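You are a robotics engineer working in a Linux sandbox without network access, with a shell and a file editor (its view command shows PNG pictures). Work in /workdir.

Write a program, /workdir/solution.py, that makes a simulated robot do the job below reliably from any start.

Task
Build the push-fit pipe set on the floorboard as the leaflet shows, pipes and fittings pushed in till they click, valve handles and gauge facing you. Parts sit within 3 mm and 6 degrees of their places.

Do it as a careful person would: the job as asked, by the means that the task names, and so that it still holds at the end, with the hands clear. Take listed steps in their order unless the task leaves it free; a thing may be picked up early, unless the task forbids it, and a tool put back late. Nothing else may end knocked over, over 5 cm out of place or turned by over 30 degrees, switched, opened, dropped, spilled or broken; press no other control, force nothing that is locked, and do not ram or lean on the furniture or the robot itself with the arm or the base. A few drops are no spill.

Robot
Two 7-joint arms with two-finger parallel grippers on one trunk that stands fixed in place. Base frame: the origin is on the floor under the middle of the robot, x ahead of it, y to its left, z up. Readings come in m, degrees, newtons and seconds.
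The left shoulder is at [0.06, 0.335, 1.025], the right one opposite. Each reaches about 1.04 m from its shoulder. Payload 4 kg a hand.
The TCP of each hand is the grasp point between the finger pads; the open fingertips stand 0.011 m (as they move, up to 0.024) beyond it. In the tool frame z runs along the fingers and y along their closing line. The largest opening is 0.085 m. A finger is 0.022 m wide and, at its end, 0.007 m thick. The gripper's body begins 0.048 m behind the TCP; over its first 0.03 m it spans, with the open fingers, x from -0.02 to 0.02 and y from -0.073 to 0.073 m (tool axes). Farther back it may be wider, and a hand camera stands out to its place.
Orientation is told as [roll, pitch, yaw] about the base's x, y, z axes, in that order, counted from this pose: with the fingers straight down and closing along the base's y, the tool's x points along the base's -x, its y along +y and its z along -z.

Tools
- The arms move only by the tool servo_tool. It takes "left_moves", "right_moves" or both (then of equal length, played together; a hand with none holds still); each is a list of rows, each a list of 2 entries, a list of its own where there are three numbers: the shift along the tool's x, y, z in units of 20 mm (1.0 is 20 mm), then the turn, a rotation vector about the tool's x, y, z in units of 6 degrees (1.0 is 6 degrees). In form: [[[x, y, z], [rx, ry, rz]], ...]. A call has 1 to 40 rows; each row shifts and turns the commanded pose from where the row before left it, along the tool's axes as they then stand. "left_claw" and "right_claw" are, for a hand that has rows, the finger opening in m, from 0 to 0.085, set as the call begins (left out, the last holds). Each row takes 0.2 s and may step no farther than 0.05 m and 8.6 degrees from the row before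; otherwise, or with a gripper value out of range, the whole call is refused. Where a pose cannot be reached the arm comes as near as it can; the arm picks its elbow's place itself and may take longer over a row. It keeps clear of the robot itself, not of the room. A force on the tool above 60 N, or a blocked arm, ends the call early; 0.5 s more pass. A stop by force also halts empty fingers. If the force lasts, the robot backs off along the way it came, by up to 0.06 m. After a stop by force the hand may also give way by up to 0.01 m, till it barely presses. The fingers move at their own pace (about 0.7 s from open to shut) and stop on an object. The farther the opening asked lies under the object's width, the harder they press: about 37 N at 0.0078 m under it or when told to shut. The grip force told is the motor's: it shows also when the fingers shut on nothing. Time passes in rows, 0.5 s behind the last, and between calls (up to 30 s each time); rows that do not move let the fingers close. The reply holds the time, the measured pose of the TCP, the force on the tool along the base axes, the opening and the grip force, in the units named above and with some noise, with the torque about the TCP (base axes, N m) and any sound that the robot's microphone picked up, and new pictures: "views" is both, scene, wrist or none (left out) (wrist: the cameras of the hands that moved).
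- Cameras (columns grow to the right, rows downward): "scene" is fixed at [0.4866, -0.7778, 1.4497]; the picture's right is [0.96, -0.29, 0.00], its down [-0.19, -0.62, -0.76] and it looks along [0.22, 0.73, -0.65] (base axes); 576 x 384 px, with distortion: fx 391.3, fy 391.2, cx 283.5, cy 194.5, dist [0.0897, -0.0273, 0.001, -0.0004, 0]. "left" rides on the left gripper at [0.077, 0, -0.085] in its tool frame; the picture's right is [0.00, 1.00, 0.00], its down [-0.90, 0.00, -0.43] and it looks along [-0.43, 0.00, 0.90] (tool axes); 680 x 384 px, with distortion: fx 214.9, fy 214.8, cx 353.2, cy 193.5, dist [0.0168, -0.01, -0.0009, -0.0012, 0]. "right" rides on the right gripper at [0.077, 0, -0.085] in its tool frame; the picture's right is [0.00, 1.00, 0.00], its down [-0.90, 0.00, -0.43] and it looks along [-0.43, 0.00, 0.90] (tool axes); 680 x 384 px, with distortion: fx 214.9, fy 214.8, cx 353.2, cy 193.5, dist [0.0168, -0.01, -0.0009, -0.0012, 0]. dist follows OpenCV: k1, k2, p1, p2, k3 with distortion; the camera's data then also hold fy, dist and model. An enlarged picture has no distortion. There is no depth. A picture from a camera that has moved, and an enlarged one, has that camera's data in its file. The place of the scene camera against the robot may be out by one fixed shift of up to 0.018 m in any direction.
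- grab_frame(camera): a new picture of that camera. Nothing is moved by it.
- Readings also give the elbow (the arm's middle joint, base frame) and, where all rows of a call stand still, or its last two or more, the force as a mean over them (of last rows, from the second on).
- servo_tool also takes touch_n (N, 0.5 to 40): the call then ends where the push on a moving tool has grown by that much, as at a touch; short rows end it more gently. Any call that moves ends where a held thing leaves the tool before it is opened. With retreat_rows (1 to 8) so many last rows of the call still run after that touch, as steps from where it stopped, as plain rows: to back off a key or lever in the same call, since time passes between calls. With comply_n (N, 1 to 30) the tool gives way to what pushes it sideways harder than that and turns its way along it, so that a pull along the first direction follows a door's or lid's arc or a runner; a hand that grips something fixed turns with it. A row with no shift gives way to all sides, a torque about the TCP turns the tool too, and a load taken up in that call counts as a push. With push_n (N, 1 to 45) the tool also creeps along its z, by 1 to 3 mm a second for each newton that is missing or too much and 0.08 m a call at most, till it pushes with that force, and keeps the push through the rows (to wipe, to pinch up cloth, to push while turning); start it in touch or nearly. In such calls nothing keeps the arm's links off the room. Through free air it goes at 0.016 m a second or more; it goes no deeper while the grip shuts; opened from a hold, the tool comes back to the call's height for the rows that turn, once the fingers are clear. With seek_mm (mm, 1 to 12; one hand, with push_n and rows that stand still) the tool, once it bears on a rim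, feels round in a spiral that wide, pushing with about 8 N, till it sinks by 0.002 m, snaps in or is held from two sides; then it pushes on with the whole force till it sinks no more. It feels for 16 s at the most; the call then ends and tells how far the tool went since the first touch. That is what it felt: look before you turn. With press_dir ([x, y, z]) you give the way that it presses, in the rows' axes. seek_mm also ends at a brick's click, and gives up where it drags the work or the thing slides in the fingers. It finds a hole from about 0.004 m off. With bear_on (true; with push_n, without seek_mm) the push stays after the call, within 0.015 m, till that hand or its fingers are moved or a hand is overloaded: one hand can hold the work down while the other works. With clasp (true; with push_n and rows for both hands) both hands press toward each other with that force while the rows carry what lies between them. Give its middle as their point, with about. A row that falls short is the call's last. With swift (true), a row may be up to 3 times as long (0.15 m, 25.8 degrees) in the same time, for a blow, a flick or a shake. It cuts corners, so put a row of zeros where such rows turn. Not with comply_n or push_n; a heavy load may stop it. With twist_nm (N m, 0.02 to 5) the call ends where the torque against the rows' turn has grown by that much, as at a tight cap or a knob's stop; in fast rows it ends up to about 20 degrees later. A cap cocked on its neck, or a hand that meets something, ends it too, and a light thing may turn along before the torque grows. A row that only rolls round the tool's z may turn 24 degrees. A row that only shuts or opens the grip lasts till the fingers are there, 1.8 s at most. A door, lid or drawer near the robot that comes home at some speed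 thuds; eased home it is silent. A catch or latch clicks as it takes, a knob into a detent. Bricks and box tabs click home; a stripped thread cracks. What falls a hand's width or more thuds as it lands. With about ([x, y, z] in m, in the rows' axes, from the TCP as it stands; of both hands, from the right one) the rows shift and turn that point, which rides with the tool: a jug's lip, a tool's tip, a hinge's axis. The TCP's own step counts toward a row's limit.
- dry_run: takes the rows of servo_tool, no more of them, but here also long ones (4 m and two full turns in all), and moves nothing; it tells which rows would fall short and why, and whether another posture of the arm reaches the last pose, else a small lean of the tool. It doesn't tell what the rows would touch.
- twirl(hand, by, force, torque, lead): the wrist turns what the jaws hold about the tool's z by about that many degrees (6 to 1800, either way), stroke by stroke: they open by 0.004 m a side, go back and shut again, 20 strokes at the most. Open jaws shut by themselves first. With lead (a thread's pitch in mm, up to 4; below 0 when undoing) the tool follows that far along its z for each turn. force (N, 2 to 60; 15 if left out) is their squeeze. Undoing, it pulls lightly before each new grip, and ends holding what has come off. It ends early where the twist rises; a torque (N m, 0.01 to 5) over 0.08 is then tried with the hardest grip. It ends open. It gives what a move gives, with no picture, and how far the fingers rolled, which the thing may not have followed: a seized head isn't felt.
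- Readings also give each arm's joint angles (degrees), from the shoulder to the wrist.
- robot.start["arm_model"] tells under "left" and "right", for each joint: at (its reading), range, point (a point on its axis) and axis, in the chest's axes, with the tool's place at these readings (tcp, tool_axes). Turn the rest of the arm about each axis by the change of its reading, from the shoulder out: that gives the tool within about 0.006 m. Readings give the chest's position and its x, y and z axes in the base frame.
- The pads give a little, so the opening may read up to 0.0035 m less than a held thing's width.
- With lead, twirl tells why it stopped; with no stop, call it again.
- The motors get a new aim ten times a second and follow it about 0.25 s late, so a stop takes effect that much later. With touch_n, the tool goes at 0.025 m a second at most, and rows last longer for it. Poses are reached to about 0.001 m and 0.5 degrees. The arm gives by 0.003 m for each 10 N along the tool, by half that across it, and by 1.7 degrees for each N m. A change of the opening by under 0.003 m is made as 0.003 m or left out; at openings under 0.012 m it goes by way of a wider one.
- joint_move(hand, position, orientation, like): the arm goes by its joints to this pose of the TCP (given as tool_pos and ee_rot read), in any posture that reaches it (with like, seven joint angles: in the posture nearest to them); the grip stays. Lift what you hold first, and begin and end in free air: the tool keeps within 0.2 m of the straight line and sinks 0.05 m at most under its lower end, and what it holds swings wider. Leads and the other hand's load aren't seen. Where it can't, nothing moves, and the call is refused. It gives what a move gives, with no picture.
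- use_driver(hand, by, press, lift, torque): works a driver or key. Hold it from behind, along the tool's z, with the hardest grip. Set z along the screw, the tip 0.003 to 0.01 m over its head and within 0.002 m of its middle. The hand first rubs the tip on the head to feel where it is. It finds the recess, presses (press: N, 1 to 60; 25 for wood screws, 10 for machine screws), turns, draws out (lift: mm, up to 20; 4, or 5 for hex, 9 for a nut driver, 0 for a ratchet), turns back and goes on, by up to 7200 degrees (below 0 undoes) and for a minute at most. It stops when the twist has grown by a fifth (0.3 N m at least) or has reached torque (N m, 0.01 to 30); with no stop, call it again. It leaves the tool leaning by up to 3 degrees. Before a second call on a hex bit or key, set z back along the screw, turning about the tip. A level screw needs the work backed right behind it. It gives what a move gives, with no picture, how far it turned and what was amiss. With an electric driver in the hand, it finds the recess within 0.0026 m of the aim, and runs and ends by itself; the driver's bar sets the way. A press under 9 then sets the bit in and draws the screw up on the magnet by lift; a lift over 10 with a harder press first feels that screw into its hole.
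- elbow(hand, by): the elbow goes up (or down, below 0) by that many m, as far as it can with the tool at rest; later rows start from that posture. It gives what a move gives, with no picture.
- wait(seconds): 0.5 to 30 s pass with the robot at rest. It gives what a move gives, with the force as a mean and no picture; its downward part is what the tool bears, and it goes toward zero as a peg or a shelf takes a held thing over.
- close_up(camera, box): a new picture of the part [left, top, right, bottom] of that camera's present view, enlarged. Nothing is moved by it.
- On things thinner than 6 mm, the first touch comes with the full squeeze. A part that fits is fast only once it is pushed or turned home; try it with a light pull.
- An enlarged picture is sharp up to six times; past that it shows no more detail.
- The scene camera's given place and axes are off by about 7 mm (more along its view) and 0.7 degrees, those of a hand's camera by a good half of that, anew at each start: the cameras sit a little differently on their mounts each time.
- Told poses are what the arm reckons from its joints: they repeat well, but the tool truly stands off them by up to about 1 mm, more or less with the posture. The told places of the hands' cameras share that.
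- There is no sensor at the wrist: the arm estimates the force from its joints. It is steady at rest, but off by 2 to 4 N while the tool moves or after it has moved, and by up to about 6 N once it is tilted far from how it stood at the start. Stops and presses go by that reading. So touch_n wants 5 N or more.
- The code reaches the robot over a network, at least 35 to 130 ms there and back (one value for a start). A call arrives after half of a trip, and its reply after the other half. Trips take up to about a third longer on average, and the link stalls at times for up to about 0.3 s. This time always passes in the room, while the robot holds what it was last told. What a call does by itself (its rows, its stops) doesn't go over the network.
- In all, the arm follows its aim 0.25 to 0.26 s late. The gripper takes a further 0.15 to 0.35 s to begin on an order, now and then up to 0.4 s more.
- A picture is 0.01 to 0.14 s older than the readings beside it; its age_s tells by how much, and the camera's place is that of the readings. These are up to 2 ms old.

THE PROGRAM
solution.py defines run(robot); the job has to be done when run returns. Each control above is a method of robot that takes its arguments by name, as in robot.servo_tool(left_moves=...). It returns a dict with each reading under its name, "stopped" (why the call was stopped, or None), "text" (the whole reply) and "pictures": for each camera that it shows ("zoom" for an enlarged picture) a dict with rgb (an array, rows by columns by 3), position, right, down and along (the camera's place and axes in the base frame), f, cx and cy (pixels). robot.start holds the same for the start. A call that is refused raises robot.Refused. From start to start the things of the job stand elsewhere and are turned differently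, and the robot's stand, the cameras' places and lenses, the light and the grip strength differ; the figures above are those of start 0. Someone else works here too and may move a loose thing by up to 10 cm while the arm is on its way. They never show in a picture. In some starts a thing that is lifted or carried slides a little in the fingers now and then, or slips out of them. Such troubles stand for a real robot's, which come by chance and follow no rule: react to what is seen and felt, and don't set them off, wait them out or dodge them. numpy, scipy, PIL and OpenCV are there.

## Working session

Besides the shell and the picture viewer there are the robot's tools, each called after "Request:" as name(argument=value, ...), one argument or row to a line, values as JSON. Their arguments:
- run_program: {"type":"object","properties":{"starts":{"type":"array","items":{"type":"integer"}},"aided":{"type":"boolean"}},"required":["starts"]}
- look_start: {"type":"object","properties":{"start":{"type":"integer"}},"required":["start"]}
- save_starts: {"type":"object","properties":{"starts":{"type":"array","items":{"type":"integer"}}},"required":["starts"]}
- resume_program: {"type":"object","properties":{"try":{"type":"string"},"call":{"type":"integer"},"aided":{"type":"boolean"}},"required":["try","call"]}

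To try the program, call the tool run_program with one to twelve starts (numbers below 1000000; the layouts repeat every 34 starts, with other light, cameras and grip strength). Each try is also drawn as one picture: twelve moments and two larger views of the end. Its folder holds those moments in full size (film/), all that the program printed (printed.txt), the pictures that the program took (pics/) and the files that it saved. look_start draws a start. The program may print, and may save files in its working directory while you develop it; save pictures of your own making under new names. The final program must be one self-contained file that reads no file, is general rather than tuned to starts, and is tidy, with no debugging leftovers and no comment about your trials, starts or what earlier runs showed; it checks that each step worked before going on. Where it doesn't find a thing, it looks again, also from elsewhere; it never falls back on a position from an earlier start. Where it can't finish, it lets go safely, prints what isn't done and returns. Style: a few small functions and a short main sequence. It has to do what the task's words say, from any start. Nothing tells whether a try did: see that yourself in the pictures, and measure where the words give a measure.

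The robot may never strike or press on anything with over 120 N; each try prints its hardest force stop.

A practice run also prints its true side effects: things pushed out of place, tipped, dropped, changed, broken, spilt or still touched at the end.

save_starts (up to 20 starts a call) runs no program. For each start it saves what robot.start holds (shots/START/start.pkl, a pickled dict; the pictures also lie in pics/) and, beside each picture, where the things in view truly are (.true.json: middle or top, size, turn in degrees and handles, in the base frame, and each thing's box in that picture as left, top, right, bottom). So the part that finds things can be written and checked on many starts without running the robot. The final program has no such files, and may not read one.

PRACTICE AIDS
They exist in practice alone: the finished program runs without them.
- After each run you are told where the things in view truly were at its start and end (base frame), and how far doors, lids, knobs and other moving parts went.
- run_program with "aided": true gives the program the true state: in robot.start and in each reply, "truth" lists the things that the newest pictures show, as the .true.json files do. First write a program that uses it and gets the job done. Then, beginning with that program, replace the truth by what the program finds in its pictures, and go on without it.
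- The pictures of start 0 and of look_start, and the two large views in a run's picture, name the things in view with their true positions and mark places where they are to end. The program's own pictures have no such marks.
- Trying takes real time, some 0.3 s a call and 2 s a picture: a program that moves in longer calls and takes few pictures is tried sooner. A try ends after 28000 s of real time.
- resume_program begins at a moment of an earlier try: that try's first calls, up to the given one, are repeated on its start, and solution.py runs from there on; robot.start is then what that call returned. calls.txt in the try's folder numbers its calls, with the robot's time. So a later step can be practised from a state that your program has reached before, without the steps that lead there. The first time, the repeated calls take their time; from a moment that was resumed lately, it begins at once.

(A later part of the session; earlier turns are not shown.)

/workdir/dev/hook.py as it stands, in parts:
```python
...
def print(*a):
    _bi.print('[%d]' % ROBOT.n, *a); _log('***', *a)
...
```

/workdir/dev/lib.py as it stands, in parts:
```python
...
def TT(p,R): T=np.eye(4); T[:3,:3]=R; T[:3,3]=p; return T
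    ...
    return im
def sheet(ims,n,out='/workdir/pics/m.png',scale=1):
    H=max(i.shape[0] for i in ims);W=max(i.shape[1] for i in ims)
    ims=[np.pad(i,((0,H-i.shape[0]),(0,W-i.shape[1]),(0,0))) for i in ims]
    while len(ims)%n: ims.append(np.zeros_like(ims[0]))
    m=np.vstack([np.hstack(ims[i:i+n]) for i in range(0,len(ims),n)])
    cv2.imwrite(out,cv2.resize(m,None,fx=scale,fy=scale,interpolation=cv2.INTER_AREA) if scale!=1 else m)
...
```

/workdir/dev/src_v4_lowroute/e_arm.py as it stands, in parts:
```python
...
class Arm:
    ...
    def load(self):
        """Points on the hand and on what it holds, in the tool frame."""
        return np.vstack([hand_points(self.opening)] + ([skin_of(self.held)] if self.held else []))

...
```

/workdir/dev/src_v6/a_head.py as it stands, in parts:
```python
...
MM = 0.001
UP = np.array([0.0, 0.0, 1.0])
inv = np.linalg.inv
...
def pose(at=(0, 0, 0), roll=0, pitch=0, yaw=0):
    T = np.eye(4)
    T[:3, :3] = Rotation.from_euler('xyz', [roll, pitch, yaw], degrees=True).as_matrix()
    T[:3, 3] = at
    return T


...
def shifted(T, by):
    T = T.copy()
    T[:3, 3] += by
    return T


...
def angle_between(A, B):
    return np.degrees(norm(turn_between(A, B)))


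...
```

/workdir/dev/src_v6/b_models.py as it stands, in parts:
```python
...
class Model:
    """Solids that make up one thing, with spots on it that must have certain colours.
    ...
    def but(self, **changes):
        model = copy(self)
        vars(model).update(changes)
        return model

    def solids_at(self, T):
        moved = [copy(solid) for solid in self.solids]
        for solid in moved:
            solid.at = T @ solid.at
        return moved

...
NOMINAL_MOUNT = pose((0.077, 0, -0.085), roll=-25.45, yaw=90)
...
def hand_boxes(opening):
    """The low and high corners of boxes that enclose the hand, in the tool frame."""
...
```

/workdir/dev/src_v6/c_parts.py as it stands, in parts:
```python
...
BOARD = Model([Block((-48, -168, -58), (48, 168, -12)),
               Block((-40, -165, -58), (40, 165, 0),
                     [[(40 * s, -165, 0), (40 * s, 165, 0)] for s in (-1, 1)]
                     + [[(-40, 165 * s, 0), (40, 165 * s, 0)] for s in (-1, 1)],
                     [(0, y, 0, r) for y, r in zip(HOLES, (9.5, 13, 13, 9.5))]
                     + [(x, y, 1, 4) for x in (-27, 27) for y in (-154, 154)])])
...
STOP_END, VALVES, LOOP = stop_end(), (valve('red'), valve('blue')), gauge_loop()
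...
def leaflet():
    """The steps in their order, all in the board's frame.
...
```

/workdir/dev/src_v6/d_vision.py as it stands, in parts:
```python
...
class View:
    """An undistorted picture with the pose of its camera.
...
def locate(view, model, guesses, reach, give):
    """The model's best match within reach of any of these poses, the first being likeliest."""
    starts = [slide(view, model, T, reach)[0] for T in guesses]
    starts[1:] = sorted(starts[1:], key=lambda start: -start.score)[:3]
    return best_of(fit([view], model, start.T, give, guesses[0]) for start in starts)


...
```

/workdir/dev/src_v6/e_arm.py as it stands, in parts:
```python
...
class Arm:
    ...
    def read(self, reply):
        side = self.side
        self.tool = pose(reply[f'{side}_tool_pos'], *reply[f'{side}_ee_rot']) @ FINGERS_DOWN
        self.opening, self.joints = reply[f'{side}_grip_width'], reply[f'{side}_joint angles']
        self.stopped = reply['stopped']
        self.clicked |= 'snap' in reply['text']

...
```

```bash
cd /workdir && export OMP_NUM_THREADS=1 OPENBLAS_NUM_THREADS=1 && timeout 570 python dev/falls.py && python - <<'E'
import pickle,numpy as np
out=pickle.load(open('/workdir/dev/falls.pk','rb'))
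E=[dict(e,d=d) for d in out for e in out[d]]
print(len(E),'drops;',sum(e['end'] is None for e in E),'with no end seen')
for e in E:
    if e['end'] is None: print('  unseen',e['d'],e['n'],e['name'],e['real'],np.round(e['p1']*1000)); continue
    c=np.array(e['end']['centre'])
    if c[2]<0.79 and abs(c[0]-0.705)<0.06 and abs(c[1]+0.03)<0.17: print('  under',e['d'],e['n'],e['name'],e['real'],np.round(e['p1']*1000),np.round(c*1000))
E
```

```text
020_start0 176 wide collar    [563. 299. 772.] [562. 299. 879.] rows 10 dt 1.8 (array([569., 300., 745.]), 0) stopped in row 6 (left hand): 
021_start16 395 gauge loop     [ 820. -330.  838.] [ 820. -330.  863.] rows 6 dt 1.8 None stopped in row 6 (right hand):
021_start2 133 thin collar    [695. 352. 922.] [681. 256. 923.] rows 10 dt 1.0 (array([693., 381., 745.]), 180) stopped in row 4 (left hand): 
022_start35 328 stop end       [ 741. -460.  779.] [ 742. -460.  944.] rows 7 dt 1.6 (array([ 733., -466.,  754.]), 90) stopped in row 6 (right hand):
022_start35 395 gauge loop     [ 819. -330.  862.] [ 820. -330.  940.] rows 5 dt 1.3 None stopped in row 5 (right hand):
023_start41 243 wide insert    [694. 196. 812.] [694. 197. 939.] rows 9 dt 2.4 (array([831.,  65., 750.]), 84) stopped in row 9 (left hand): 
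024_start35 112 thin blue pipe [769. 314. 856.] [768. 313. 954.] rows 8 dt 1.6 (array([692., 313., 748.]), 90) stopped in row 6 (left hand): 
024_start35 365 thin insert    [633. 266. 810.] [634. 266. 941.] rows 9 dt 2.0 (array([680., 343., 746.]), 85) stopped in row 8 (left hand): 
024_start36 158 wide collar    [ 570. -237.  774.] [ 570. -238.  833.] rows 10 dt 1.1 (array([ 577., -234.,  745.]), 0) stopped in row 4 (right hand):
024_start36 305 thin insert    [635. 266. 942.] [ 651. -125.  940.] rows 14 dt 3.0 (array([ 628., -106.,  746.]), 85) stopped in row 12 (left hand):
024_start40 61 thin red pipe  [770. 224. 952.] [671. 104. 954.] rows 8 dt 1.9 (array([649., 219., 764.]), 90) stopped in row 6 (left hand): 
024_start40 248 thin collar    [ 603. -238.  776.] [ 603. -238.  919.] rows 8 dt 2.2 (array([ 609., -239.,  745.]), 0) stopped in row 8 (right hand):
028_start47 59 thin red pipe  [718. 330. 768.] [718. 330. 796.] rows 7 dt 1.4 (array([728., 293., 748.]), 90) stopped in row 5 (left hand): 
028_start47 466 thin insert    [632. 389. 804.] [632. 389. 917.] rows 8 dt 1.9 (array([633., 390., 746.]), 85) stopped in row 8 (left hand): 
030_start52 133 thin collar    [704. 338. 776.] [704. 338. 881.] rows 9 dt 1.8 (array([706., 335., 745.]), 0) stopped in row 6 (left hand): 
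030_start53 178 wide collar    [ 606. -147.  918.] [648.  -9. 919.] rows 7 dt 1.5 (array([636., -52., 745.]), 0) stopped in row 5 (right hand):
030_start53 317 wide insert    [696. 198. 939.] [674.  90. 941.] rows 8 dt 1.3 (array([333., 257.,  14.]), 180) stopped in row 4 (left hand): 
030_start53 794 blue valve     [ 731. -241.  825.] [ 732. -240.  838.] rows 4 dt 2.1 (array([ 738., -238.,  776.]), 0) stopped in row 4 (right hand):
031_start68 137 thin blue pipe [ 703. -147.  969.] [604. 400. 970.] rows 20 dt 4.0 (array([  6., 392.,   8.]), 90) stopped in row 17 (left hand):
031_start73 44 thin red pipe  [772. 225. 952.] [693. 132. 953.] rows 8 dt 1.2 (array([766., 175., 748.]), 90) stopped in row 5 (left hand): 
031_start73 461 red valve      [ 765. -332.  821.] [ 764. -331.  898.] rows 10 dt 1.4 (array([ 726., -293.,  764.]), 90) stopped in row 5 (right hand):
031_start75 43 thin red pipe  [771. 224. 857.] [771. 224. 952.] rows 7 dt 1.6 (array([733., 223., 772.]), 101) stopped in row 6 (left hand): 
031_start75 238 thin collar    [ 733. -243.  777.] [ 733. -242.  852.] rows 9 dt 1.5 (array([ 733., -239.,  745.]), 0) stopped in row 5 (right hand):
031_start75 431 blue valve     [ 810. -170.  818.] [ 809. -170.  930.] rows 10 dt 1.8 (array([913., -96., 755.]), 90) stopped in row 7 (right hand):
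031_start75 478 blue valve     [ 589.  387. 1015.] [ 638.   48. 1014.] rows 16 dt 3.0 (array([428., -25.,  15.]), 90) stopped in row 11 (left hand):
031_start76 88 wide blue pipe [831. 225. 879.] [831. 225. 964.] rows 8 dt 1.3 (array([781., 236., 779.]), 90) stopped in row 5 (left hand): 
031_start76 476 gauge loop     [ 819. -329.  862.] [ 819. -329.  932.] rows 11 dt 1.4 None stopped in row 4 (right hand):
031_start76 532 gauge loop     [ 550. -331.  784.] [ 552. -330. 1011.] rows 15 dt 3.3 None stopped in row 13 (left hand):
031_start76 549 gauge loop     [ 565. -342.  786.] [ 566. -342.  868.] rows 15 dt 1.7 None stopped in row 5 (left hand): 
035_start105 979 gauge loop     [ 820. -330.  839.] [ 821. -330.  863.] rows 6 dt 1.6 None stopped in row 6 (right hand):
035_start105 994 gauge loop     [ 744. -332.  793.] [ 653. -329.  790.] rows 9 dt 2.0 None stopped in row 7 (right hand):
036_start110 338 stop end       [ 617. -464.  916.] [ 657. -155.  915.] rows 12 dt 2.6 (array([ 677., -295.,  754.]), 90) stopped in row 10 (right hand)
036_start113 326 stop end       [ 720. -467.  779.] [ 719. -467.  849.] rows 9 dt 1.2 (array([ 722., -517.,  755.]), 180) stopped in row 4 (right hand):
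037_start116 798 gauge loop     [ 641. -510.  762.] [ 642. -511.  786.] rows 6 dt 1.8 None stopped in row 6 (right hand):
040_start106 80 gauge loop     [715. -30. 994.] [748. -30. 966.] rows 10 dt 2.8 (array([907., -26., 752.]), 91) None
pipe 49 [  5.  52.  83. 121. 598.] floor 3
collar 49 [  5.   8.  35.  74. 196.] floor 0
insert 53 [  8.  27.  60. 116. 380.] floor 2
stop 34 [ 11.  50.  69. 125. 273.] floor 0
valve 36 [ 48.  63.  80. 128. 490.] floor 3
loop 1 [160. 160. 160. 160. 160.] floor 0
242 drops; 20 with no end seen
  unseen 021_start16 395 gauge loop True [ 820. -330.  863.]
  unseen 022_start35 395 gauge loop True [ 820. -330.  940.]
  unseen 024_start38 582 gauge loop False [ 820. -330.  882.]
  unseen 024_start39 504 gauge loop False [ 820. -329.  861.]
  unseen 028_start42 698 gauge loop False [ 821. -330.  862.]
  unseen 028_start45 923 gauge loop False [ 819. -332. 1039.]
  unseen 030_start48 608 gauge loop False [ 820. -328.  999.]
  unseen 030_start51 831 gauge loop False [ 820. -330.  959.]
  unseen 030_start53 837 gauge loop False [ 822. -329.  901.]
  unseen 031_start76 476 gauge loop True [ 819. -329.  932.]
  unseen 031_start76 532 gauge loop True [ 552. -330. 1011.]
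  unseen 031_start76 549 gauge loop True [ 566. -342.  868.]
  under 035_start102 562 thin insert False [ 628. -118.  878.] [ 663. -134.  746.]
  under 035_start104 543 red valve False [619.   6. 941.] [ 649. -118.  755.]
  unseen 035_start104 766 gauge loop False [612. -62. 915.]
  unseen 035_start105 979 gauge loop True [ 821. -330.  863.]
  unseen 035_start105 994 gauge loop True [ 653. -329.  790.]
  under 035_start87 387 thin insert False [656.  88. 918.] [678. 103. 746.]
  unseen 037_start116 703 gauge loop False [ 820. -331. 1000.]
  unseen 037_start116 798 gauge loop True [ 642. -511.  786.]
  unseen 037_start117 766 gauge loop False [ 820. -330.  882.]
  unseen 037_start118 559 gauge loop False [ 819. -330.  882.]
  unseen 037_start121 693 gauge loop False [ 823. -332.  863.]
```

Request:
run_program(
  starts=[26,27,28,29,30,31,32,33],
  aided=false,
)

```text
start 26: the program ran to its end; ended at 699 s after 413 calls; force stops 0; side effects: none; picture: runs/042_start26/film.png
truly, at the start (base frame, m): thin pipe collar middle [0.71, 0.334, 0.745], turned -116.0 degrees; thin pipe insert middle [0.642, 0.267, 0.762], turned -90.0 degrees; wide pipe collar middle [0.575, -0.207, 0.745], turned -116.0 degrees; wide pipe insert middle [0.698, 0.197, 0.762], turned -90.0 degrees; wide pipe collar middle [0.581, 0.368, 0.745], turned -122.0 degrees; wide pipe insert middle [0.698, 0.267, 0.762], turned -90.0 degrees; thin pipe collar middle [0.647, -0.337, 0.745], turned -80.0 degrees; thin pipe insert middle [0.642, 0.197, 0.762], turned -90.0 degrees; thin red pipe middle [0.775, 0.225, 0.79], turned -90.0 degrees; push-fit stop end middle [0.548, -0.43, 0.755], turned -111.0 degrees; wide red pipe middle [0.835, 0.315, 0.802], turned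 -90.0 degrees; red service valve middle [0.767, -0.323, 0.776], turned -67.0 degrees; wide blue pipe middle [0.835, 0.225, 0.802], turned -90.0 degrees; blue service valve middle [0.798, -0.198, 0.776], turned -126.0 degrees; thin blue pipe middle [0.775, 0.315, 0.79], turned -90.0 degrees; push-fit stop end middle [0.699, -0.39, 0.755], turned -90.0 degrees
truly, at the end (base frame, m): thin pipe collar middle [0.705, 0.088, 0.803], turned -161.0 degrees; thin pipe insert middle [0.705, -0.148, 0.84], turned -90.0 degrees; wide pipe collar middle [0.705, 0.013, 0.803], turned -116.0 degrees; wide pipe insert middle [0.705, 0.013, 0.864], turned -90.0 degrees; wide pipe collar middle [0.706, -0.073, 0.803], turned -123.0 degrees; wide pipe insert middle [0.705, -0.073, 0.864], turned -89.0 degrees; thin pipe collar middle [0.705, -0.148, 0.803], turned -65.0 degrees; thin pipe insert middle [0.705, 0.088, 0.84], turned -90.0 degrees; thin red pipe middle [0.705, 0.088, 0.808], turned -90.0 degrees; push-fit stop end middle [0.705, -0.148, 0.85], turned -110.0 degrees; wide red pipe middle [0.705, 0.013, 0.82], turned -90.0 degrees; red service valve middle [0.698, 0.013, 0.891], turned -88.0 degrees; wide blue pipe middle [0.705, -0.073, 0.82], turned -90.0 degrees; blue service valve middle [0.698, -0.073, 0.891], turned -93.0 degrees; thin blue pipe middle [0.705, -0.148, 0.808], turned -90.0 degrees; push-fit stop end middle [0.705, 0.088, 0.85], turned -91.0 degrees
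the pipe set is built

start 27: the program ran to its end; ended at 746 s after 425 calls; force stops 0; side effects: none; picture: runs/042_start27/film.png
truly, at the start (base frame, m): thin pipe collar middle [0.721, 0.402, 0.745], turned -86.0 degrees; thin pipe insert middle [0.642, 0.267, 0.762], turned -90.0 degrees; wide pipe collar middle [0.563, -0.238, 0.745], turned -62.0 degrees; wide pipe insert middle [0.698, 0.197, 0.762], turned -90.0 degrees; wide pipe collar middle [0.575, 0.281, 0.745], turned -102.0 degrees; wide pipe insert middle [0.698, 0.267, 0.762], turned -90.0 degrees; thin pipe collar middle [0.6, -0.34, 0.745], turned -86.0 degrees; thin pipe insert middle [0.642, 0.197, 0.762], turned -90.0 degrees; thin red pipe middle [0.775, 0.225, 0.79], turned -90.0 degrees; push-fit stop end middle [0.671, -0.389, 0.755], turned -97.0 degrees; wide red pipe middle [0.835, 0.315, 0.802], turned -90.0 degrees; red service valve middle [0.741, -0.351, 0.776], turned -84.0 degrees; wide blue pipe middle [0.835, 0.225, 0.802], turned -90.0 degrees; blue service valve middle [0.707, -0.276, 0.776], turned -104.0 degrees; thin blue pipe middle [0.775, 0.315, 0.79], turned -90.0 degrees; push-fit stop end middle [0.598, -0.447, 0.755], turned -82.0 degrees
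truly, at the end (base frame, m): thin pipe collar middle [0.705, -0.148, 0.803], turned -87.0 degrees; wide pipe collar middle [0.705, 0.013, 0.803], turned -63.0 degrees; wide pipe collar middle [0.705, -0.073, 0.803], turned -102.0 degrees; thin pipe collar middle [0.705, 0.087, 0.803], turned -86.0 degrees; thin pipe insert middle [0.705, 0.088, 0.84], turned -91.0 degrees; push-fit stop end middle [0.705, 0.088, 0.85], turned -97.0 degrees; wide red pipe middle [0.705, 0.013, 0.82], turned -90.0 degrees; red service valve middle [0.698, 0.013, 0.891], turned -90.0 degrees; wide blue pipe middle [0.705, -0.073, 0.82], turned -90.0 degrees; blue service valve middle [0.698, -0.073, 0.891], turned -89.0 degrees; thin blue pipe middle [0.705, -0.148, 0.808], turned -90.0 degrees; push-fit stop end middle [0.705, -0.148, 0.85], turned -55.0 degrees; copper test loop middle [0.705, -0.031, 0.961], turned -90.0 degrees
the right hand missed the stop end
the pipe set is built

start 28: the program ran to its end; ended at 711 s after 418 calls; force stops 0; side effects: none; picture: runs/042_start28/film.png
truly, at the start (base frame, m): thin pipe collar middle [0.684, 0.376, 0.745], turned -111.0 degrees; thin pipe insert middle [0.642, 0.267, 0.762], turned -90.0 degrees; wide pipe collar middle [0.586, -0.145, 0.745], turned -75.0 degrees; wide pipe insert middle [0.698, 0.197, 0.762], turned -90.0 degrees; wide pipe collar middle [0.607, 0.401, 0.745], turned -105.0 degrees; wide pipe insert middle [0.698, 0.267, 0.762], turned -90.0 degrees; thin pipe collar middle [0.68, -0.345, 0.745], turned -82.0 degrees; thin pipe insert middle [0.642, 0.197, 0.762], turned -90.0 degrees; thin red pipe middle [0.775, 0.225, 0.79], turned -90.0 degrees; push-fit stop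 end middle [0.558, -0.412, 0.755], turned -123.0 degrees; wide red pipe middle [0.835, 0.315, 0.802], turned -90.0 degrees; red service valve middle [0.754, -0.351, 0.776], turned -76.0 degrees; wide blue pipe middle [0.835, 0.225, 0.802], turned -90.0 degrees; blue service valve middle [0.741, -0.265, 0.776], turned -120.0 degrees; thin blue pipe middle [0.775, 0.315, 0.79], turned -90.0 degrees; push-fit stop end middle [0.684, -0.409, 0.755], turned -69.0 degrees
truly, at the end (base frame, m): thin pipe collar middle [0.705, 0.088, 0.803], turned -125.0 degrees; thin pipe insert middle [0.705, -0.148, 0.84], turned -89.0 degrees; wide pipe collar middle [0.705, 0.013, 0.803], turned -74.0 degrees; wide pipe insert middle [0.705, 0.013, 0.864], turned -89.0 degrees; wide pipe collar middle [0.705, -0.074, 0.803], turned -105.0 degrees; wide pipe insert middle [0.705, -0.073, 0.864], turned -90.0 degrees; thin pipe collar middle [0.705, -0.148, 0.803], turned -36.0 degrees; thin pipe insert middle [0.705, 0.087, 0.84], turned -90.0 degrees; thin red pipe middle [0.705, 0.088, 0.808], turned -90.0 degrees; push-fit stop end middle [0.705, -0.148, 0.85], turned -123.0 degrees; wide red pipe middle [0.705, 0.013, 0.82], turned -90.0 degrees; red service valve middle [0.698, 0.013, 0.891], turned -88.0 degrees; wide blue pipe middle [0.705, -0.073, 0.82], turned -105.0 degrees; blue service valve middle [0.698, -0.073, 0.891], turned -90.0 degrees; thin blue pipe middle [0.705, -0.148, 0.808], turned -90.0 degrees; push-fit stop end middle [0.705, 0.088, 0.85], turned -69.0 degrees
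the pipe set is built

start 29: the program ran to its end; ended at 788 s after 442 calls; force stops 0; side effects: none; picture: runs/042_start29/film.png
truly, at the start (base frame, m): thin pipe collar middle [0.705, 0.328, 0.745], turned -125.0 degrees; thin pipe insert middle [0.642, 0.267, 0.762], turned -90.0 degrees; wide pipe collar middle [0.711, -0.267, 0.745], turned -61.0 degrees; wide pipe insert middle [0.698, 0.197, 0.762], turned -90.0 degrees; wide pipe collar middle [0.566, 0.311, 0.745], turned -108.0 degrees; wide pipe insert middle [0.698, 0.267, 0.762], turned -90.0 degrees; thin pipe collar middle [0.61, -0.216, 0.745], turned -75.0 degrees; thin pipe insert middle [0.642, 0.197, 0.762], turned -90.0 degrees; thin red pipe middle [0.775, 0.225, 0.79], turned -90.0 degrees; push-fit stop end middle [0.702, -0.467, 0.755], turned -105.0 degrees; wide red pipe middle [0.835, 0.315, 0.802], turned -90.0 degrees; red service valve middle [0.702, -0.356, 0.776], turned -75.0 degrees; wide blue pipe middle [0.835, 0.225, 0.802], turned -90.0 degrees; blue service valve middle [0.611, -0.154, 0.776], turned -86.0 degrees; thin blue pipe middle [0.775, 0.315, 0.79], turned -90.0 degrees; push-fit stop end middle [0.638, -0.405, 0.755], turned -125.0 degrees
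truly, at the end (base frame, m): thin pipe collar middle [0.705, 0.088, 0.803], turned 176.0 degrees; wide pipe collar middle [0.705, 0.013, 0.803], turned -103.0 degrees; wide pipe insert middle [0.705, 0.013, 0.864], turned -90.0 degrees; wide pipe collar middle [0.705, -0.073, 0.803], turned -104.0 degrees; thin pipe collar middle [0.705, -0.148, 0.803], turned -106.0 degrees; thin pipe insert middle [0.705, 0.088, 0.84], turned -89.0 degrees; thin red pipe middle [0.705, 0.088, 0.808], turned -90.0 degrees; push-fit stop end middle [0.705, -0.148, 0.85], turned -105.0 degrees; wide red pipe middle [0.705, 0.013, 0.82], turned -90.0 degrees; red service valve middle [0.698, 0.013, 0.891], turned -92.0 degrees; wide blue pipe middle [0.705, -0.073, 0.82], turned -90.0 degrees; blue service valve middle [0.698, -0.073, 0.891], turned -90.0 degrees; thin blue pipe middle [0.705, -0.148, 0.808], turned -90.0 degrees; push-fit stop end middle [0.705, 0.088, 0.85], turned -126.0 degrees; copper test loop middle [0.705, -0.031, 0.961], turned -90.0 degrees
the pipe set is built

start 30: the program ran to its end; ended at 706 s after 409 calls; force stops 0; side effects: none; picture: runs/042_start30/film.png
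truly, at the start (base frame, m): thin pipe collar middle [0.765, 0.383, 0.745], turned -85.0 degrees; thin pipe insert middle [0.642, 0.267, 0.762], turned -90.0 degrees; wide pipe collar middle [0.571, -0.22, 0.745], turned -125.0 degrees; wide pipe insert middle [0.698, 0.197, 0.762], turned -90.0 degrees; wide pipe collar middle [0.626, 0.387, 0.745], turned -109.0 degrees; wide pipe insert middle [0.698, 0.267, 0.762], turned -90.0 degrees; thin pipe collar middle [0.648, -0.36, 0.745], turned -72.0 degrees; thin pipe insert middle [0.642, 0.197, 0.762], turned -90.0 degrees; thin red pipe middle [0.775, 0.225, 0.79], turned -90.0 degrees; push-fit stop end middle [0.596, -0.425, 0.755], turned -91.0 degrees; wide red pipe middle [0.835, 0.315, 0.802], turned -90.0 degrees; red service valve middle [0.765, -0.339, 0.776], turned -110.0 degrees; wide blue pipe middle [0.835, 0.225, 0.802], turned -90.0 degrees; blue service valve middle [0.754, -0.258, 0.776], turned -97.0 degrees; thin blue pipe middle [0.775, 0.315, 0.79], turned -90.0 degrees; push-fit stop end middle [0.69, -0.467, 0.755], turned -91.0 degrees
truly, at the end (base frame, m): thin pipe collar middle [0.705, -0.149, 0.803], turned -53.0 degrees; thin pipe insert middle [0.705, -0.148, 0.84], turned -91.0 degrees; wide pipe collar middle [0.705, 0.013, 0.803], turned -125.0 degrees; wide pipe insert middle [0.705, 0.013, 0.864], turned -89.0 degrees; wide pipe collar middle [0.705, -0.073, 0.803], turned -108.0 degrees; thin pipe collar middle [0.705, 0.088, 0.803], turned -87.0 degrees; thin pipe insert middle [0.705, 0.088, 0.84], turned -90.0 degrees; thin red pipe middle [0.705, 0.088, 0.808], turned -90.0 degrees; push-fit stop end middle [0.705, 0.088, 0.85], turned -91.0 degrees; wide red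 pipe middle [0.705, 0.013, 0.82], turned -90.0 degrees; red service valve middle [0.698, 0.013, 0.891], turned -92.0 degrees; wide blue pipe middle [0.705, -0.073, 0.82], turned -90.0 degrees; blue service valve middle [0.698, -0.073, 0.891], turned -88.0 degrees; thin blue pipe middle [0.705, -0.148, 0.808], turned -90.0 degrees; push-fit stop end middle [0.705, -0.148, 0.85], turned -91.0 degrees; copper test loop middle [0.705, -0.031, 0.961], turned -90.0 degrees
the pipe set is built

start 31: the program ran to its end; ended at 758 s after 454 calls; force stops 0; side effects: none; picture: runs/042_start31/film.png
truly, at the start (base frame, m): thin pipe collar middle [0.703, 0.326, 0.745], turned -101.0 degrees; thin pipe insert middle [0.642, 0.267, 0.762], turned -90.0 degrees; wide pipe collar middle [0.627, -0.267, 0.745], turned -91.0 degrees; wide pipe insert middle [0.698, 0.197, 0.762], turned -90.0 degrees; wide pipe collar middle [0.604, 0.351, 0.745], turned -113.0 degrees; wide pipe insert middle [0.698, 0.267, 0.762], turned -90.0 degrees; thin pipe collar middle [0.559, -0.331, 0.745], turned -105.0 degrees; thin pipe insert middle [0.642, 0.197, 0.762], turned -90.0 degrees; thin red pipe middle [0.775, 0.225, 0.79], turned -90.0 degrees; push-fit stop end middle [0.547, -0.388, 0.755], turned -86.0 degrees; wide red pipe middle [0.835, 0.315, 0.802], turned -90.0 degrees; red service valve middle [0.71, -0.328, 0.776], turned -102.0 degrees; wide blue pipe middle [0.835, 0.225, 0.802], turned -90.0 degrees; blue service valve middle [0.798, -0.162, 0.776], turned -97.0 degrees; thin blue pipe middle [0.775, 0.315, 0.79], turned -90.0 degrees; push-fit stop end middle [0.772, -0.331, 0.755], turned -101.0 degrees
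truly, at the end (base frame, m): thin pipe collar middle [0.705, 0.088, 0.803], turned -176.0 degrees; wide pipe collar middle [0.705, 0.012, 0.803], turned -90.0 degrees; wide pipe collar middle [0.705, -0.073, 0.803], turned -113.0 degrees; thin pipe collar middle [0.705, -0.149, 0.803], turned -134.0 degrees; thin pipe insert middle [0.705, 0.088, 0.84], turned -90.0 degrees; push-fit stop end middle [0.705, -0.148, 0.85], turned -73.0 degrees; wide red pipe middle [0.705, 0.013, 0.82], turned -89.0 degrees; red service valve middle [0.698, 0.013, 0.891], turned -92.0 degrees; wide blue pipe middle [0.705, -0.073, 0.82], turned -89.0 degrees; blue service valve middle [0.698, -0.073, 0.891], turned -90.0 degrees; thin blue pipe middle [0.705, -0.148, 0.808], turned -90.0 degrees; push-fit stop end middle [0.705, 0.088, 0.85], turned -88.0 degrees; copper test loop middle [0.705, -0.031, 0.961], turned -90.0 degrees
the red valve slipped out of the fingers
the pipe set is built

start 32: the program ran to its end; ended at 778 s after 445 calls; force stops 0; side effects: none; picture: runs/042_start32/film.png
truly, at the start (base frame, m): thin pipe collar middle [0.716, 0.329, 0.745], turned -105.0 degrees; thin pipe insert middle [0.642, 0.267, 0.762], turned -90.0 degrees; wide pipe collar middle [0.608, -0.165, 0.745], turned -69.0 degrees; wide pipe insert middle [0.698, 0.197, 0.762], turned -90.0 degrees; wide pipe collar middle [0.611, 0.338, 0.745], turned -105.0 degrees; wide pipe insert middle [0.698, 0.267, 0.762], turned -90.0 degrees; thin pipe collar middle [0.595, -0.262, 0.745], turned -74.0 degrees; thin pipe insert middle [0.642, 0.197, 0.762], turned -90.0 degrees; thin red pipe middle [0.775, 0.225, 0.79], turned -90.0 degrees; push-fit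 stop end middle [0.555, -0.404, 0.755], turned -101.0 degrees; wide red pipe middle [0.835, 0.315, 0.802], turned -90.0 degrees; red service valve middle [0.703, -0.37, 0.776], turned -96.0 degrees; wide blue pipe middle [0.835, 0.225, 0.802], turned -90.0 degrees; blue service valve middle [0.765, -0.259, 0.776], turned -119.0 degrees; thin blue pipe middle [0.775, 0.315, 0.79], turned -90.0 degrees; push-fit stop end middle [0.631, -0.423, 0.755], turned -106.0 degrees
truly, at the end (base frame, m): thin pipe collar middle [0.705, 0.088, 0.803], turned -150.0 degrees; thin pipe insert middle [0.705, -0.148, 0.84], turned -90.0 degrees; wide pipe collar middle [0.705, -0.073, 0.803], turned -70.0 degrees; wide pipe insert middle [0.705, 0.013, 0.864], turned -90.0 degrees; wide pipe collar middle [0.705, 0.013, 0.803], turned -106.0 degrees; wide pipe insert middle [0.705, -0.073, 0.864], turned -90.0 degrees; thin pipe collar middle [0.705, -0.148, 0.803], turned -59.0 degrees; thin pipe insert middle [0.705, 0.087, 0.84], turned -91.0 degrees; thin red pipe middle [0.705, 0.088, 0.808], turned -90.0 degrees; push-fit stop end middle [0.705, 0.088, 0.85], turned -107.0 degrees; wide red pipe middle [0.705, 0.013, 0.82], turned -99.0 degrees; red service valve middle [0.698, 0.013, 0.891], turned -90.0 degrees; wide blue pipe middle [0.705, -0.073, 0.82], turned -90.0 degrees; blue service valve middle [0.698, -0.073, 0.891], turned -88.0 degrees; thin blue pipe middle [0.705, -0.148, 0.808], turned -90.0 degrees; push-fit stop end middle [0.705, -0.148, 0.85], turned -111.0 degrees
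the stop end slipped out of the fingers
the gauge loop slipped out of the fingers
the pipe set is built

start 33: the program ran to its end; ended at 712 s after 412 calls; force stops 0; side effects: none; picture: runs/042_start33/film.png
truly, at the start (base frame, m): thin pipe collar middle [0.579, 0.299, 0.745], turned -76.0 degrees; thin pipe insert middle [0.642, 0.267, 0.762], turned -90.0 degrees; wide pipe collar middle [0.61, -0.164, 0.745], turned -93.0 degrees; wide pipe insert middle [0.698, 0.197, 0.762], turned -90.0 degrees; wide pipe collar middle [0.617, 0.384, 0.745], turned -79.0 degrees; wide pipe insert middle [0.698, 0.267, 0.762], turned -90.0 degrees; thin pipe collar middle [0.614, -0.333, 0.745], turned -101.0 degrees; thin pipe insert middle [0.642, 0.197, 0.762], turned -90.0 degrees; thin red pipe middle [0.775, 0.225, 0.79], turned -90.0 degrees; push-fit stop end middle [0.62, -0.434, 0.755], turned -64.0 degrees; wide red pipe middle [0.835, 0.315, 0.802], turned -90.0 degrees; red service valve middle [0.699, -0.325, 0.776], turned -117.0 degrees; wide blue pipe middle [0.835, 0.225, 0.802], turned -90.0 degrees; blue service valve middle [0.744, -0.248, 0.776], turned -81.0 degrees; thin blue pipe middle [0.775, 0.315, 0.79], turned -90.0 degrees; push-fit stop end middle [0.703, -0.431, 0.755], turned -103.0 degrees
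truly, at the end (base frame, m): thin pipe collar middle [0.705, 0.088, 0.803], turned -91.0 degrees; thin pipe insert middle [0.705, -0.148, 0.84], turned -90.0 degrees; wide pipe collar middle [0.705, 0.013, 0.803], turned -94.0 degrees; wide pipe insert middle [0.705, 0.013, 0.864], turned -88.0 degrees; wide pipe collar middle [0.705, -0.073, 0.803], turned -79.0 degrees; wide pipe insert middle [0.705, -0.073, 0.864], turned -90.0 degrees; thin pipe collar middle [0.705, -0.148, 0.803], turned -87.0 degrees; thin pipe insert middle [0.705, 0.088, 0.84], turned -88.0 degrees; thin red pipe middle [0.705, 0.088, 0.808], turned -90.0 degrees; push-fit stop end middle [0.705, -0.148, 0.85], turned -65.0 degrees; wide red pipe middle [0.705, 0.013, 0.82], turned -90.0 degrees; red service valve middle [0.698, 0.013, 0.891], turned -90.0 degrees; wide blue pipe middle [0.705, -0.073, 0.82], turned -90.0 degrees; blue service valve middle [0.698, -0.073, 0.891], turned -92.0 degrees; thin blue pipe middle [0.705, -0.148, 0.808], turned -90.0 degrees; push-fit stop end middle [0.705, 0.088, 0.85], turned -104.0 degrees
the pipe set is built
```

```bash
cd /workdir && python - <<'E'
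import cv2,numpy as np,glob
ds=['041_start%d'%s for s in (20,21,22,24,25)]+['042_start%d'%s for s in range(26,34)]
ims=[]
for d in ds:
    im=cv2.imread(f'runs/{d}/film.png'); 
    fs=sorted(glob.glob(f'runs/{d}/pics/*_zoom.png')); z=cv2.imread(fs[-1]); print(d,im.shape,z.shape,fs[-1][-14:],cv2.imread(sorted(glob.glob(f'runs/{d}/film/*'))[-1]).shape)
    z=z[:384,100:580].copy(); cv2.putText(z,d,(3,14),0,0.5,(0,255,255),1); ims.append(cv2.resize(z,(360,288)))
while len(ims)%4: ims.append(np.zeros_like(ims[0]))
cv2.imwrite('pics/m.png',np.vstack([np.hstack(ims[i:i+4]) for i in range(0,len(ims),4)]))
E
```

```text
041_start20 (1000, 1280, 3) (385, 680, 3) s/482_zoom.png (400, 640, 3)
041_start21 (1000, 1280, 3) (385, 680, 3) s/454_zoom.png (400, 640, 3)
041_start22 (1000, 1280, 3) (385, 680, 3) s/455_zoom.png (400, 640, 3)
041_start24 (1000, 1280, 3) (385, 680, 3) s/459_zoom.png (400, 640, 3)
041_start25 (1000, 1280, 3) (385, 680, 3) s/456_zoom.png (400, 640, 3)
042_start26 (1000, 1280, 3) (385, 680, 3) s/459_zoom.png (400, 640, 3)
042_start27 (1000, 1280, 3) (385, 680, 3) s/472_zoom.png (400, 640, 3)
042_start28 (1000, 1280, 3) (385, 680, 3) s/464_zoom.png (400, 640, 3)
042_start29 (1000, 1280, 3) (385, 680, 3) s/490_zoom.png (400, 640, 3)
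042_start30 (1000, 1280, 3) (385, 680, 3) s/454_zoom.png (400, 640, 3)
042_start31 (1000, 1280, 3) (385, 680, 3) s/502_zoom.png (400, 640, 3)
042_start32 (1000, 1280, 3) (385, 680, 3) s/493_zoom.png (400, 640, 3)
042_start33 (1000, 1280, 3) (385, 680, 3) s/458_zoom.png (400, 640, 3)
```

View /workdir/pics/m.png

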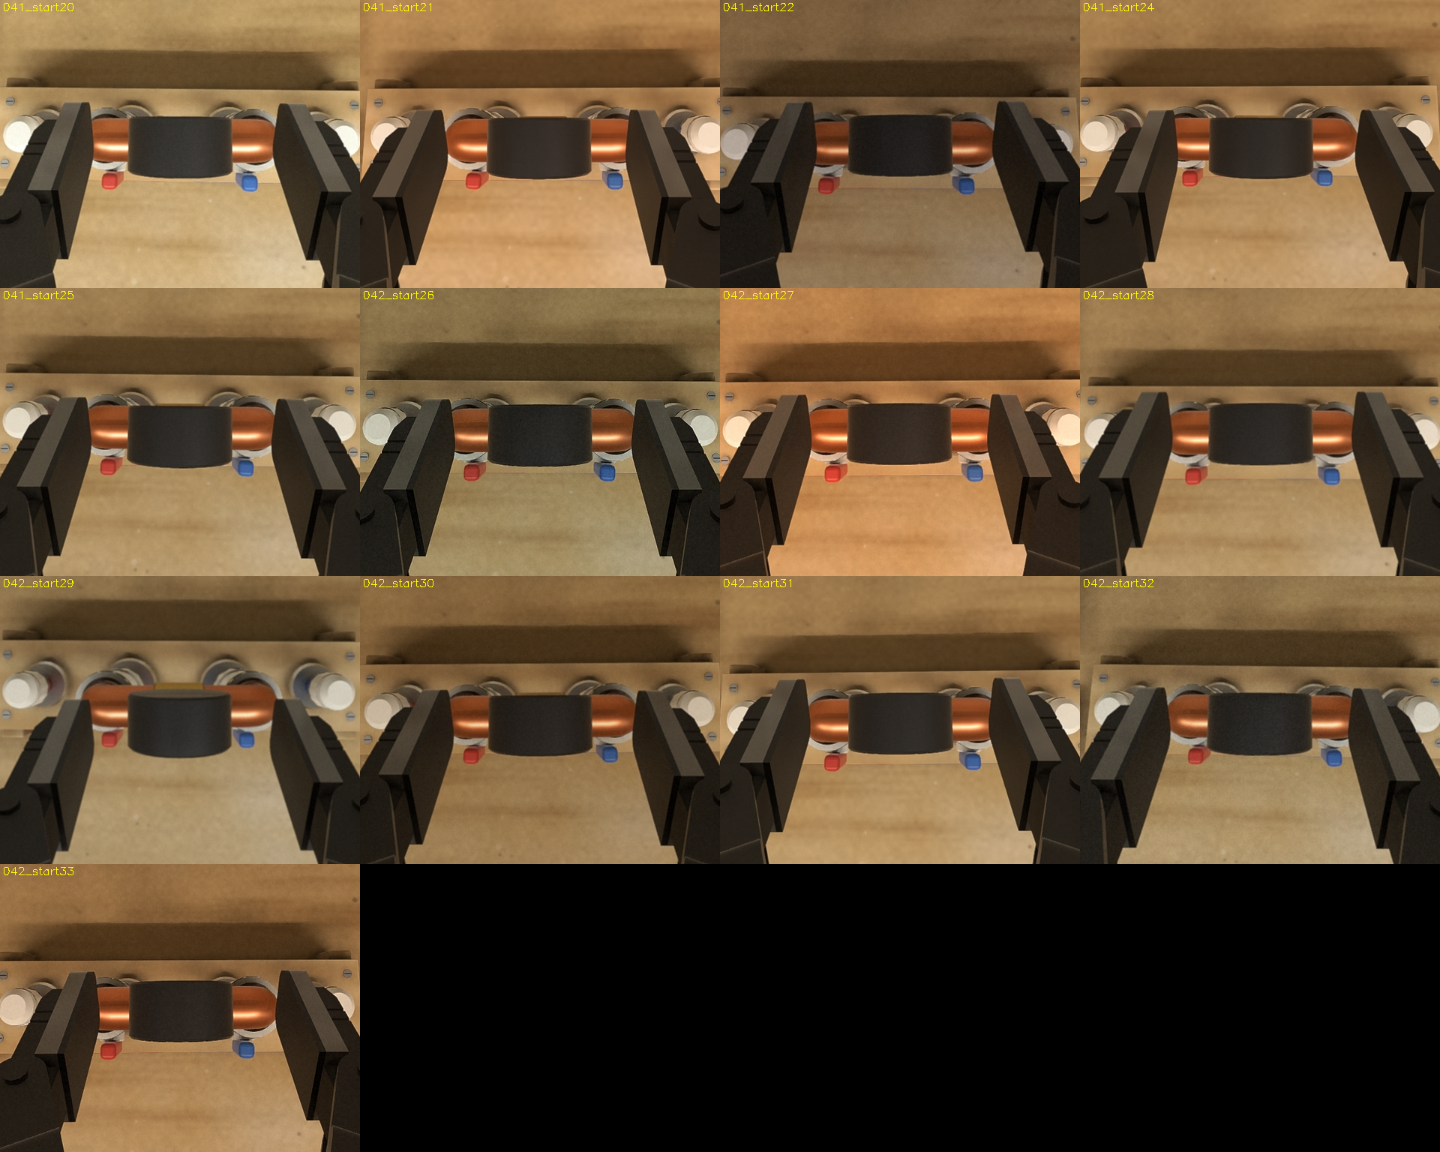

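View /workdir/runs/042_start32/film.png

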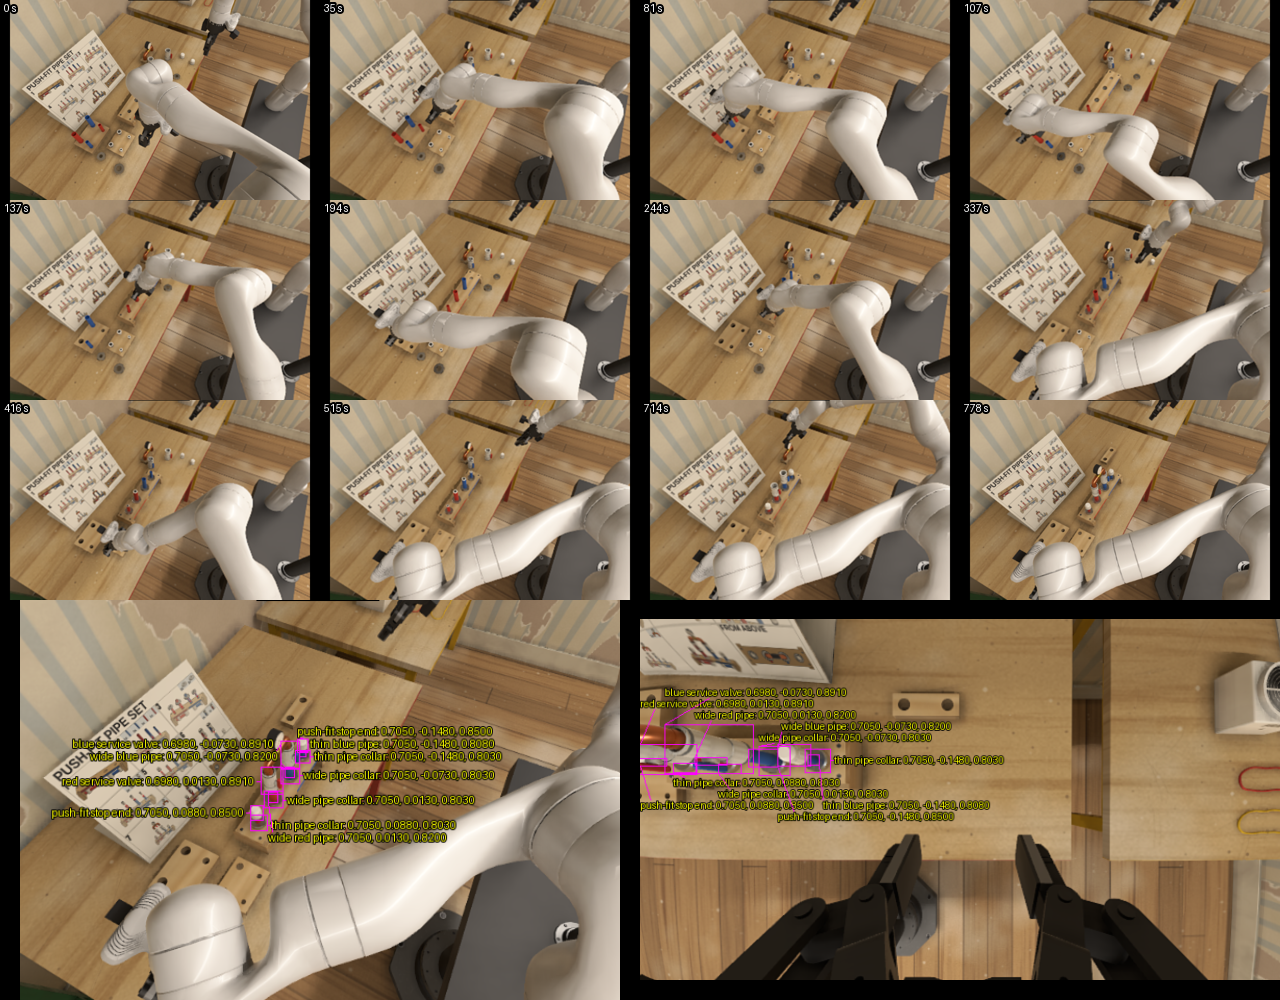

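```bash
cd /workdir && export OMP_NUM_THREADS=1 OPENBLAS_NUM_THREADS=1 && cat > dev/endcheck.py <<'E'
"""the loop against the board in a try's last picture"""
exec(open('/workdir/dev/lib.py').read())
steps=leaflet(); seat=steps[-1].seat
for d in sys.argv[1:]:
    f=sorted(glob.glob(f'/workdir/runs/{d}/pics/*_zoom.png'),key=lambda f:int(f.split('/')[-1].split('_')[0]))[-1]; j=json.load(open(f[:-3]+'json'))
    cam=TT(j['position'],np.array([j['right'],j['down'],j['along']]).T); tool=cam@inv(NOMINAL_MOUNT)
    v=View({**j,'rgb':cv2.imread(f)[:,:,::-1].copy()},cam,[(tool,hand_boxes(0.056))])
    B0=pose((0.705,-0.0302,0.798)); parts=[s for st in steps for s in st.kind.model.solids_at(st.seat)]
    lower=Model([s for st in steps[:-1] for s in st.kind.model.solids_at(st.seat)]+BOARD.solids).but(covers=LOOP.model.solids_at(seat))
    b=locate(v,lower,[shifted(B0,UP*z*MM) for z in (0,-3,3,-6,6)],0.012,(8,8,8,1,1,1))
    m=locate(v,LOOP.model,[shifted(b.T@seat,UP*z*MM) for z in (0,3,6,9,12,-3)],0.005,(3,3,6,0.02,0.02,2))
    D=inv(b.T@seat)@m.T
    print('%-14s set %.2f loop %.2f off mm %s deg %.1f'%(d,b.score,m.score,np.round(D[:3,3]*1000,1),angle_between(np.eye(4),D)))
E
python dev/endcheck.py 041_start2{0,1,2,4,5} 042_start{26..33}
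```

```text
041_start20    set 0.78 loop 0.88 off mm [-0.2 -0.3 -0. ] deg 0.5
041_start21    set 0.77 loop 0.87 off mm [-0.4 -0.3  0.6] deg 0.2
041_start22    set 0.68 loop 0.85 off mm [-0.3 -0.5 -0.5] deg 0.2
041_start24    set 0.69 loop 0.78 off mm [-0.6 -0.2  0.5] deg 0.6
041_start25    set 0.78 loop 0.83 off mm [-0.2 -0.6  0.4] deg 0.0
042_start26    set 0.75 loop 0.87 off mm [-0.2 -0.   0.6] deg 0.2
042_start27    set 0.79 loop 0.89 off mm [-0.4  0.   0.2] deg 0.1
042_start28    set 0.76 loop 0.88 off mm [-0.1 -0.1 -0.7] deg 0.2
042_start29    set 0.74 loop 0.75 off mm [-0.2 -0.2 -1.6] deg 0.6
042_start30    set 0.74 loop 0.84 off mm [-0.4 -0.2 -0. ] deg 0.2
042_start31    set 0.77 loop 0.85 off mm [-0.4 -0.4 -0.1] deg 0.0
042_start32    set 0.77 loop 0.86 off mm [-0.1  0.1 -0.1] deg 0.4
042_start33    set 0.74 loop 0.86 off mm [-0.4 -0.3  0.1] deg 0.0
```

```bash
cd /workdir && python - <<'E'
import cv2,numpy as np,glob
ds=['041_start%d'%s for s in (20,21,22,24,25)]+['042_start%d'%s for s in range(26,34)]
ims=[]
for d in ds:
    im=cv2.imread(sorted(glob.glob(f'runs/{d}/film/*'))[-1])
    j=None
    hsv=cv2.cvtColor(im,cv2.COLOR_BGR2HSV); m=((hsv[...,0]>100)&(hsv[...,0]<125)&(hsv[...,1]>130)&(hsv[...,2]>50)).astype(np.float32)
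    m[:, :150]=0; m[:,500:]=0
    _,_,_,(x,y)=cv2.minMaxLoc(cv2.GaussianBlur(m,(0,0),5)); x=int(np.clip(x,90,550)); y=int(np.clip(y-15,72,328))
    z=cv2.resize(im[y-72:y+72,x-90:x+90],(360,288),interpolation=cv2.INTER_CUBIC); cv2.putText(z,d,(3,14),0,0.5,(0,255,255),1); ims.append(z)
while len(ims)%4: ims.append(np.zeros_like(ims[0]))
cv2.imwrite('pics/m.png',np.vstack([np.hstack(ims[i:i+4]) for i in range(0,len(ims),4)]))
E
```

```text
(no output)
```

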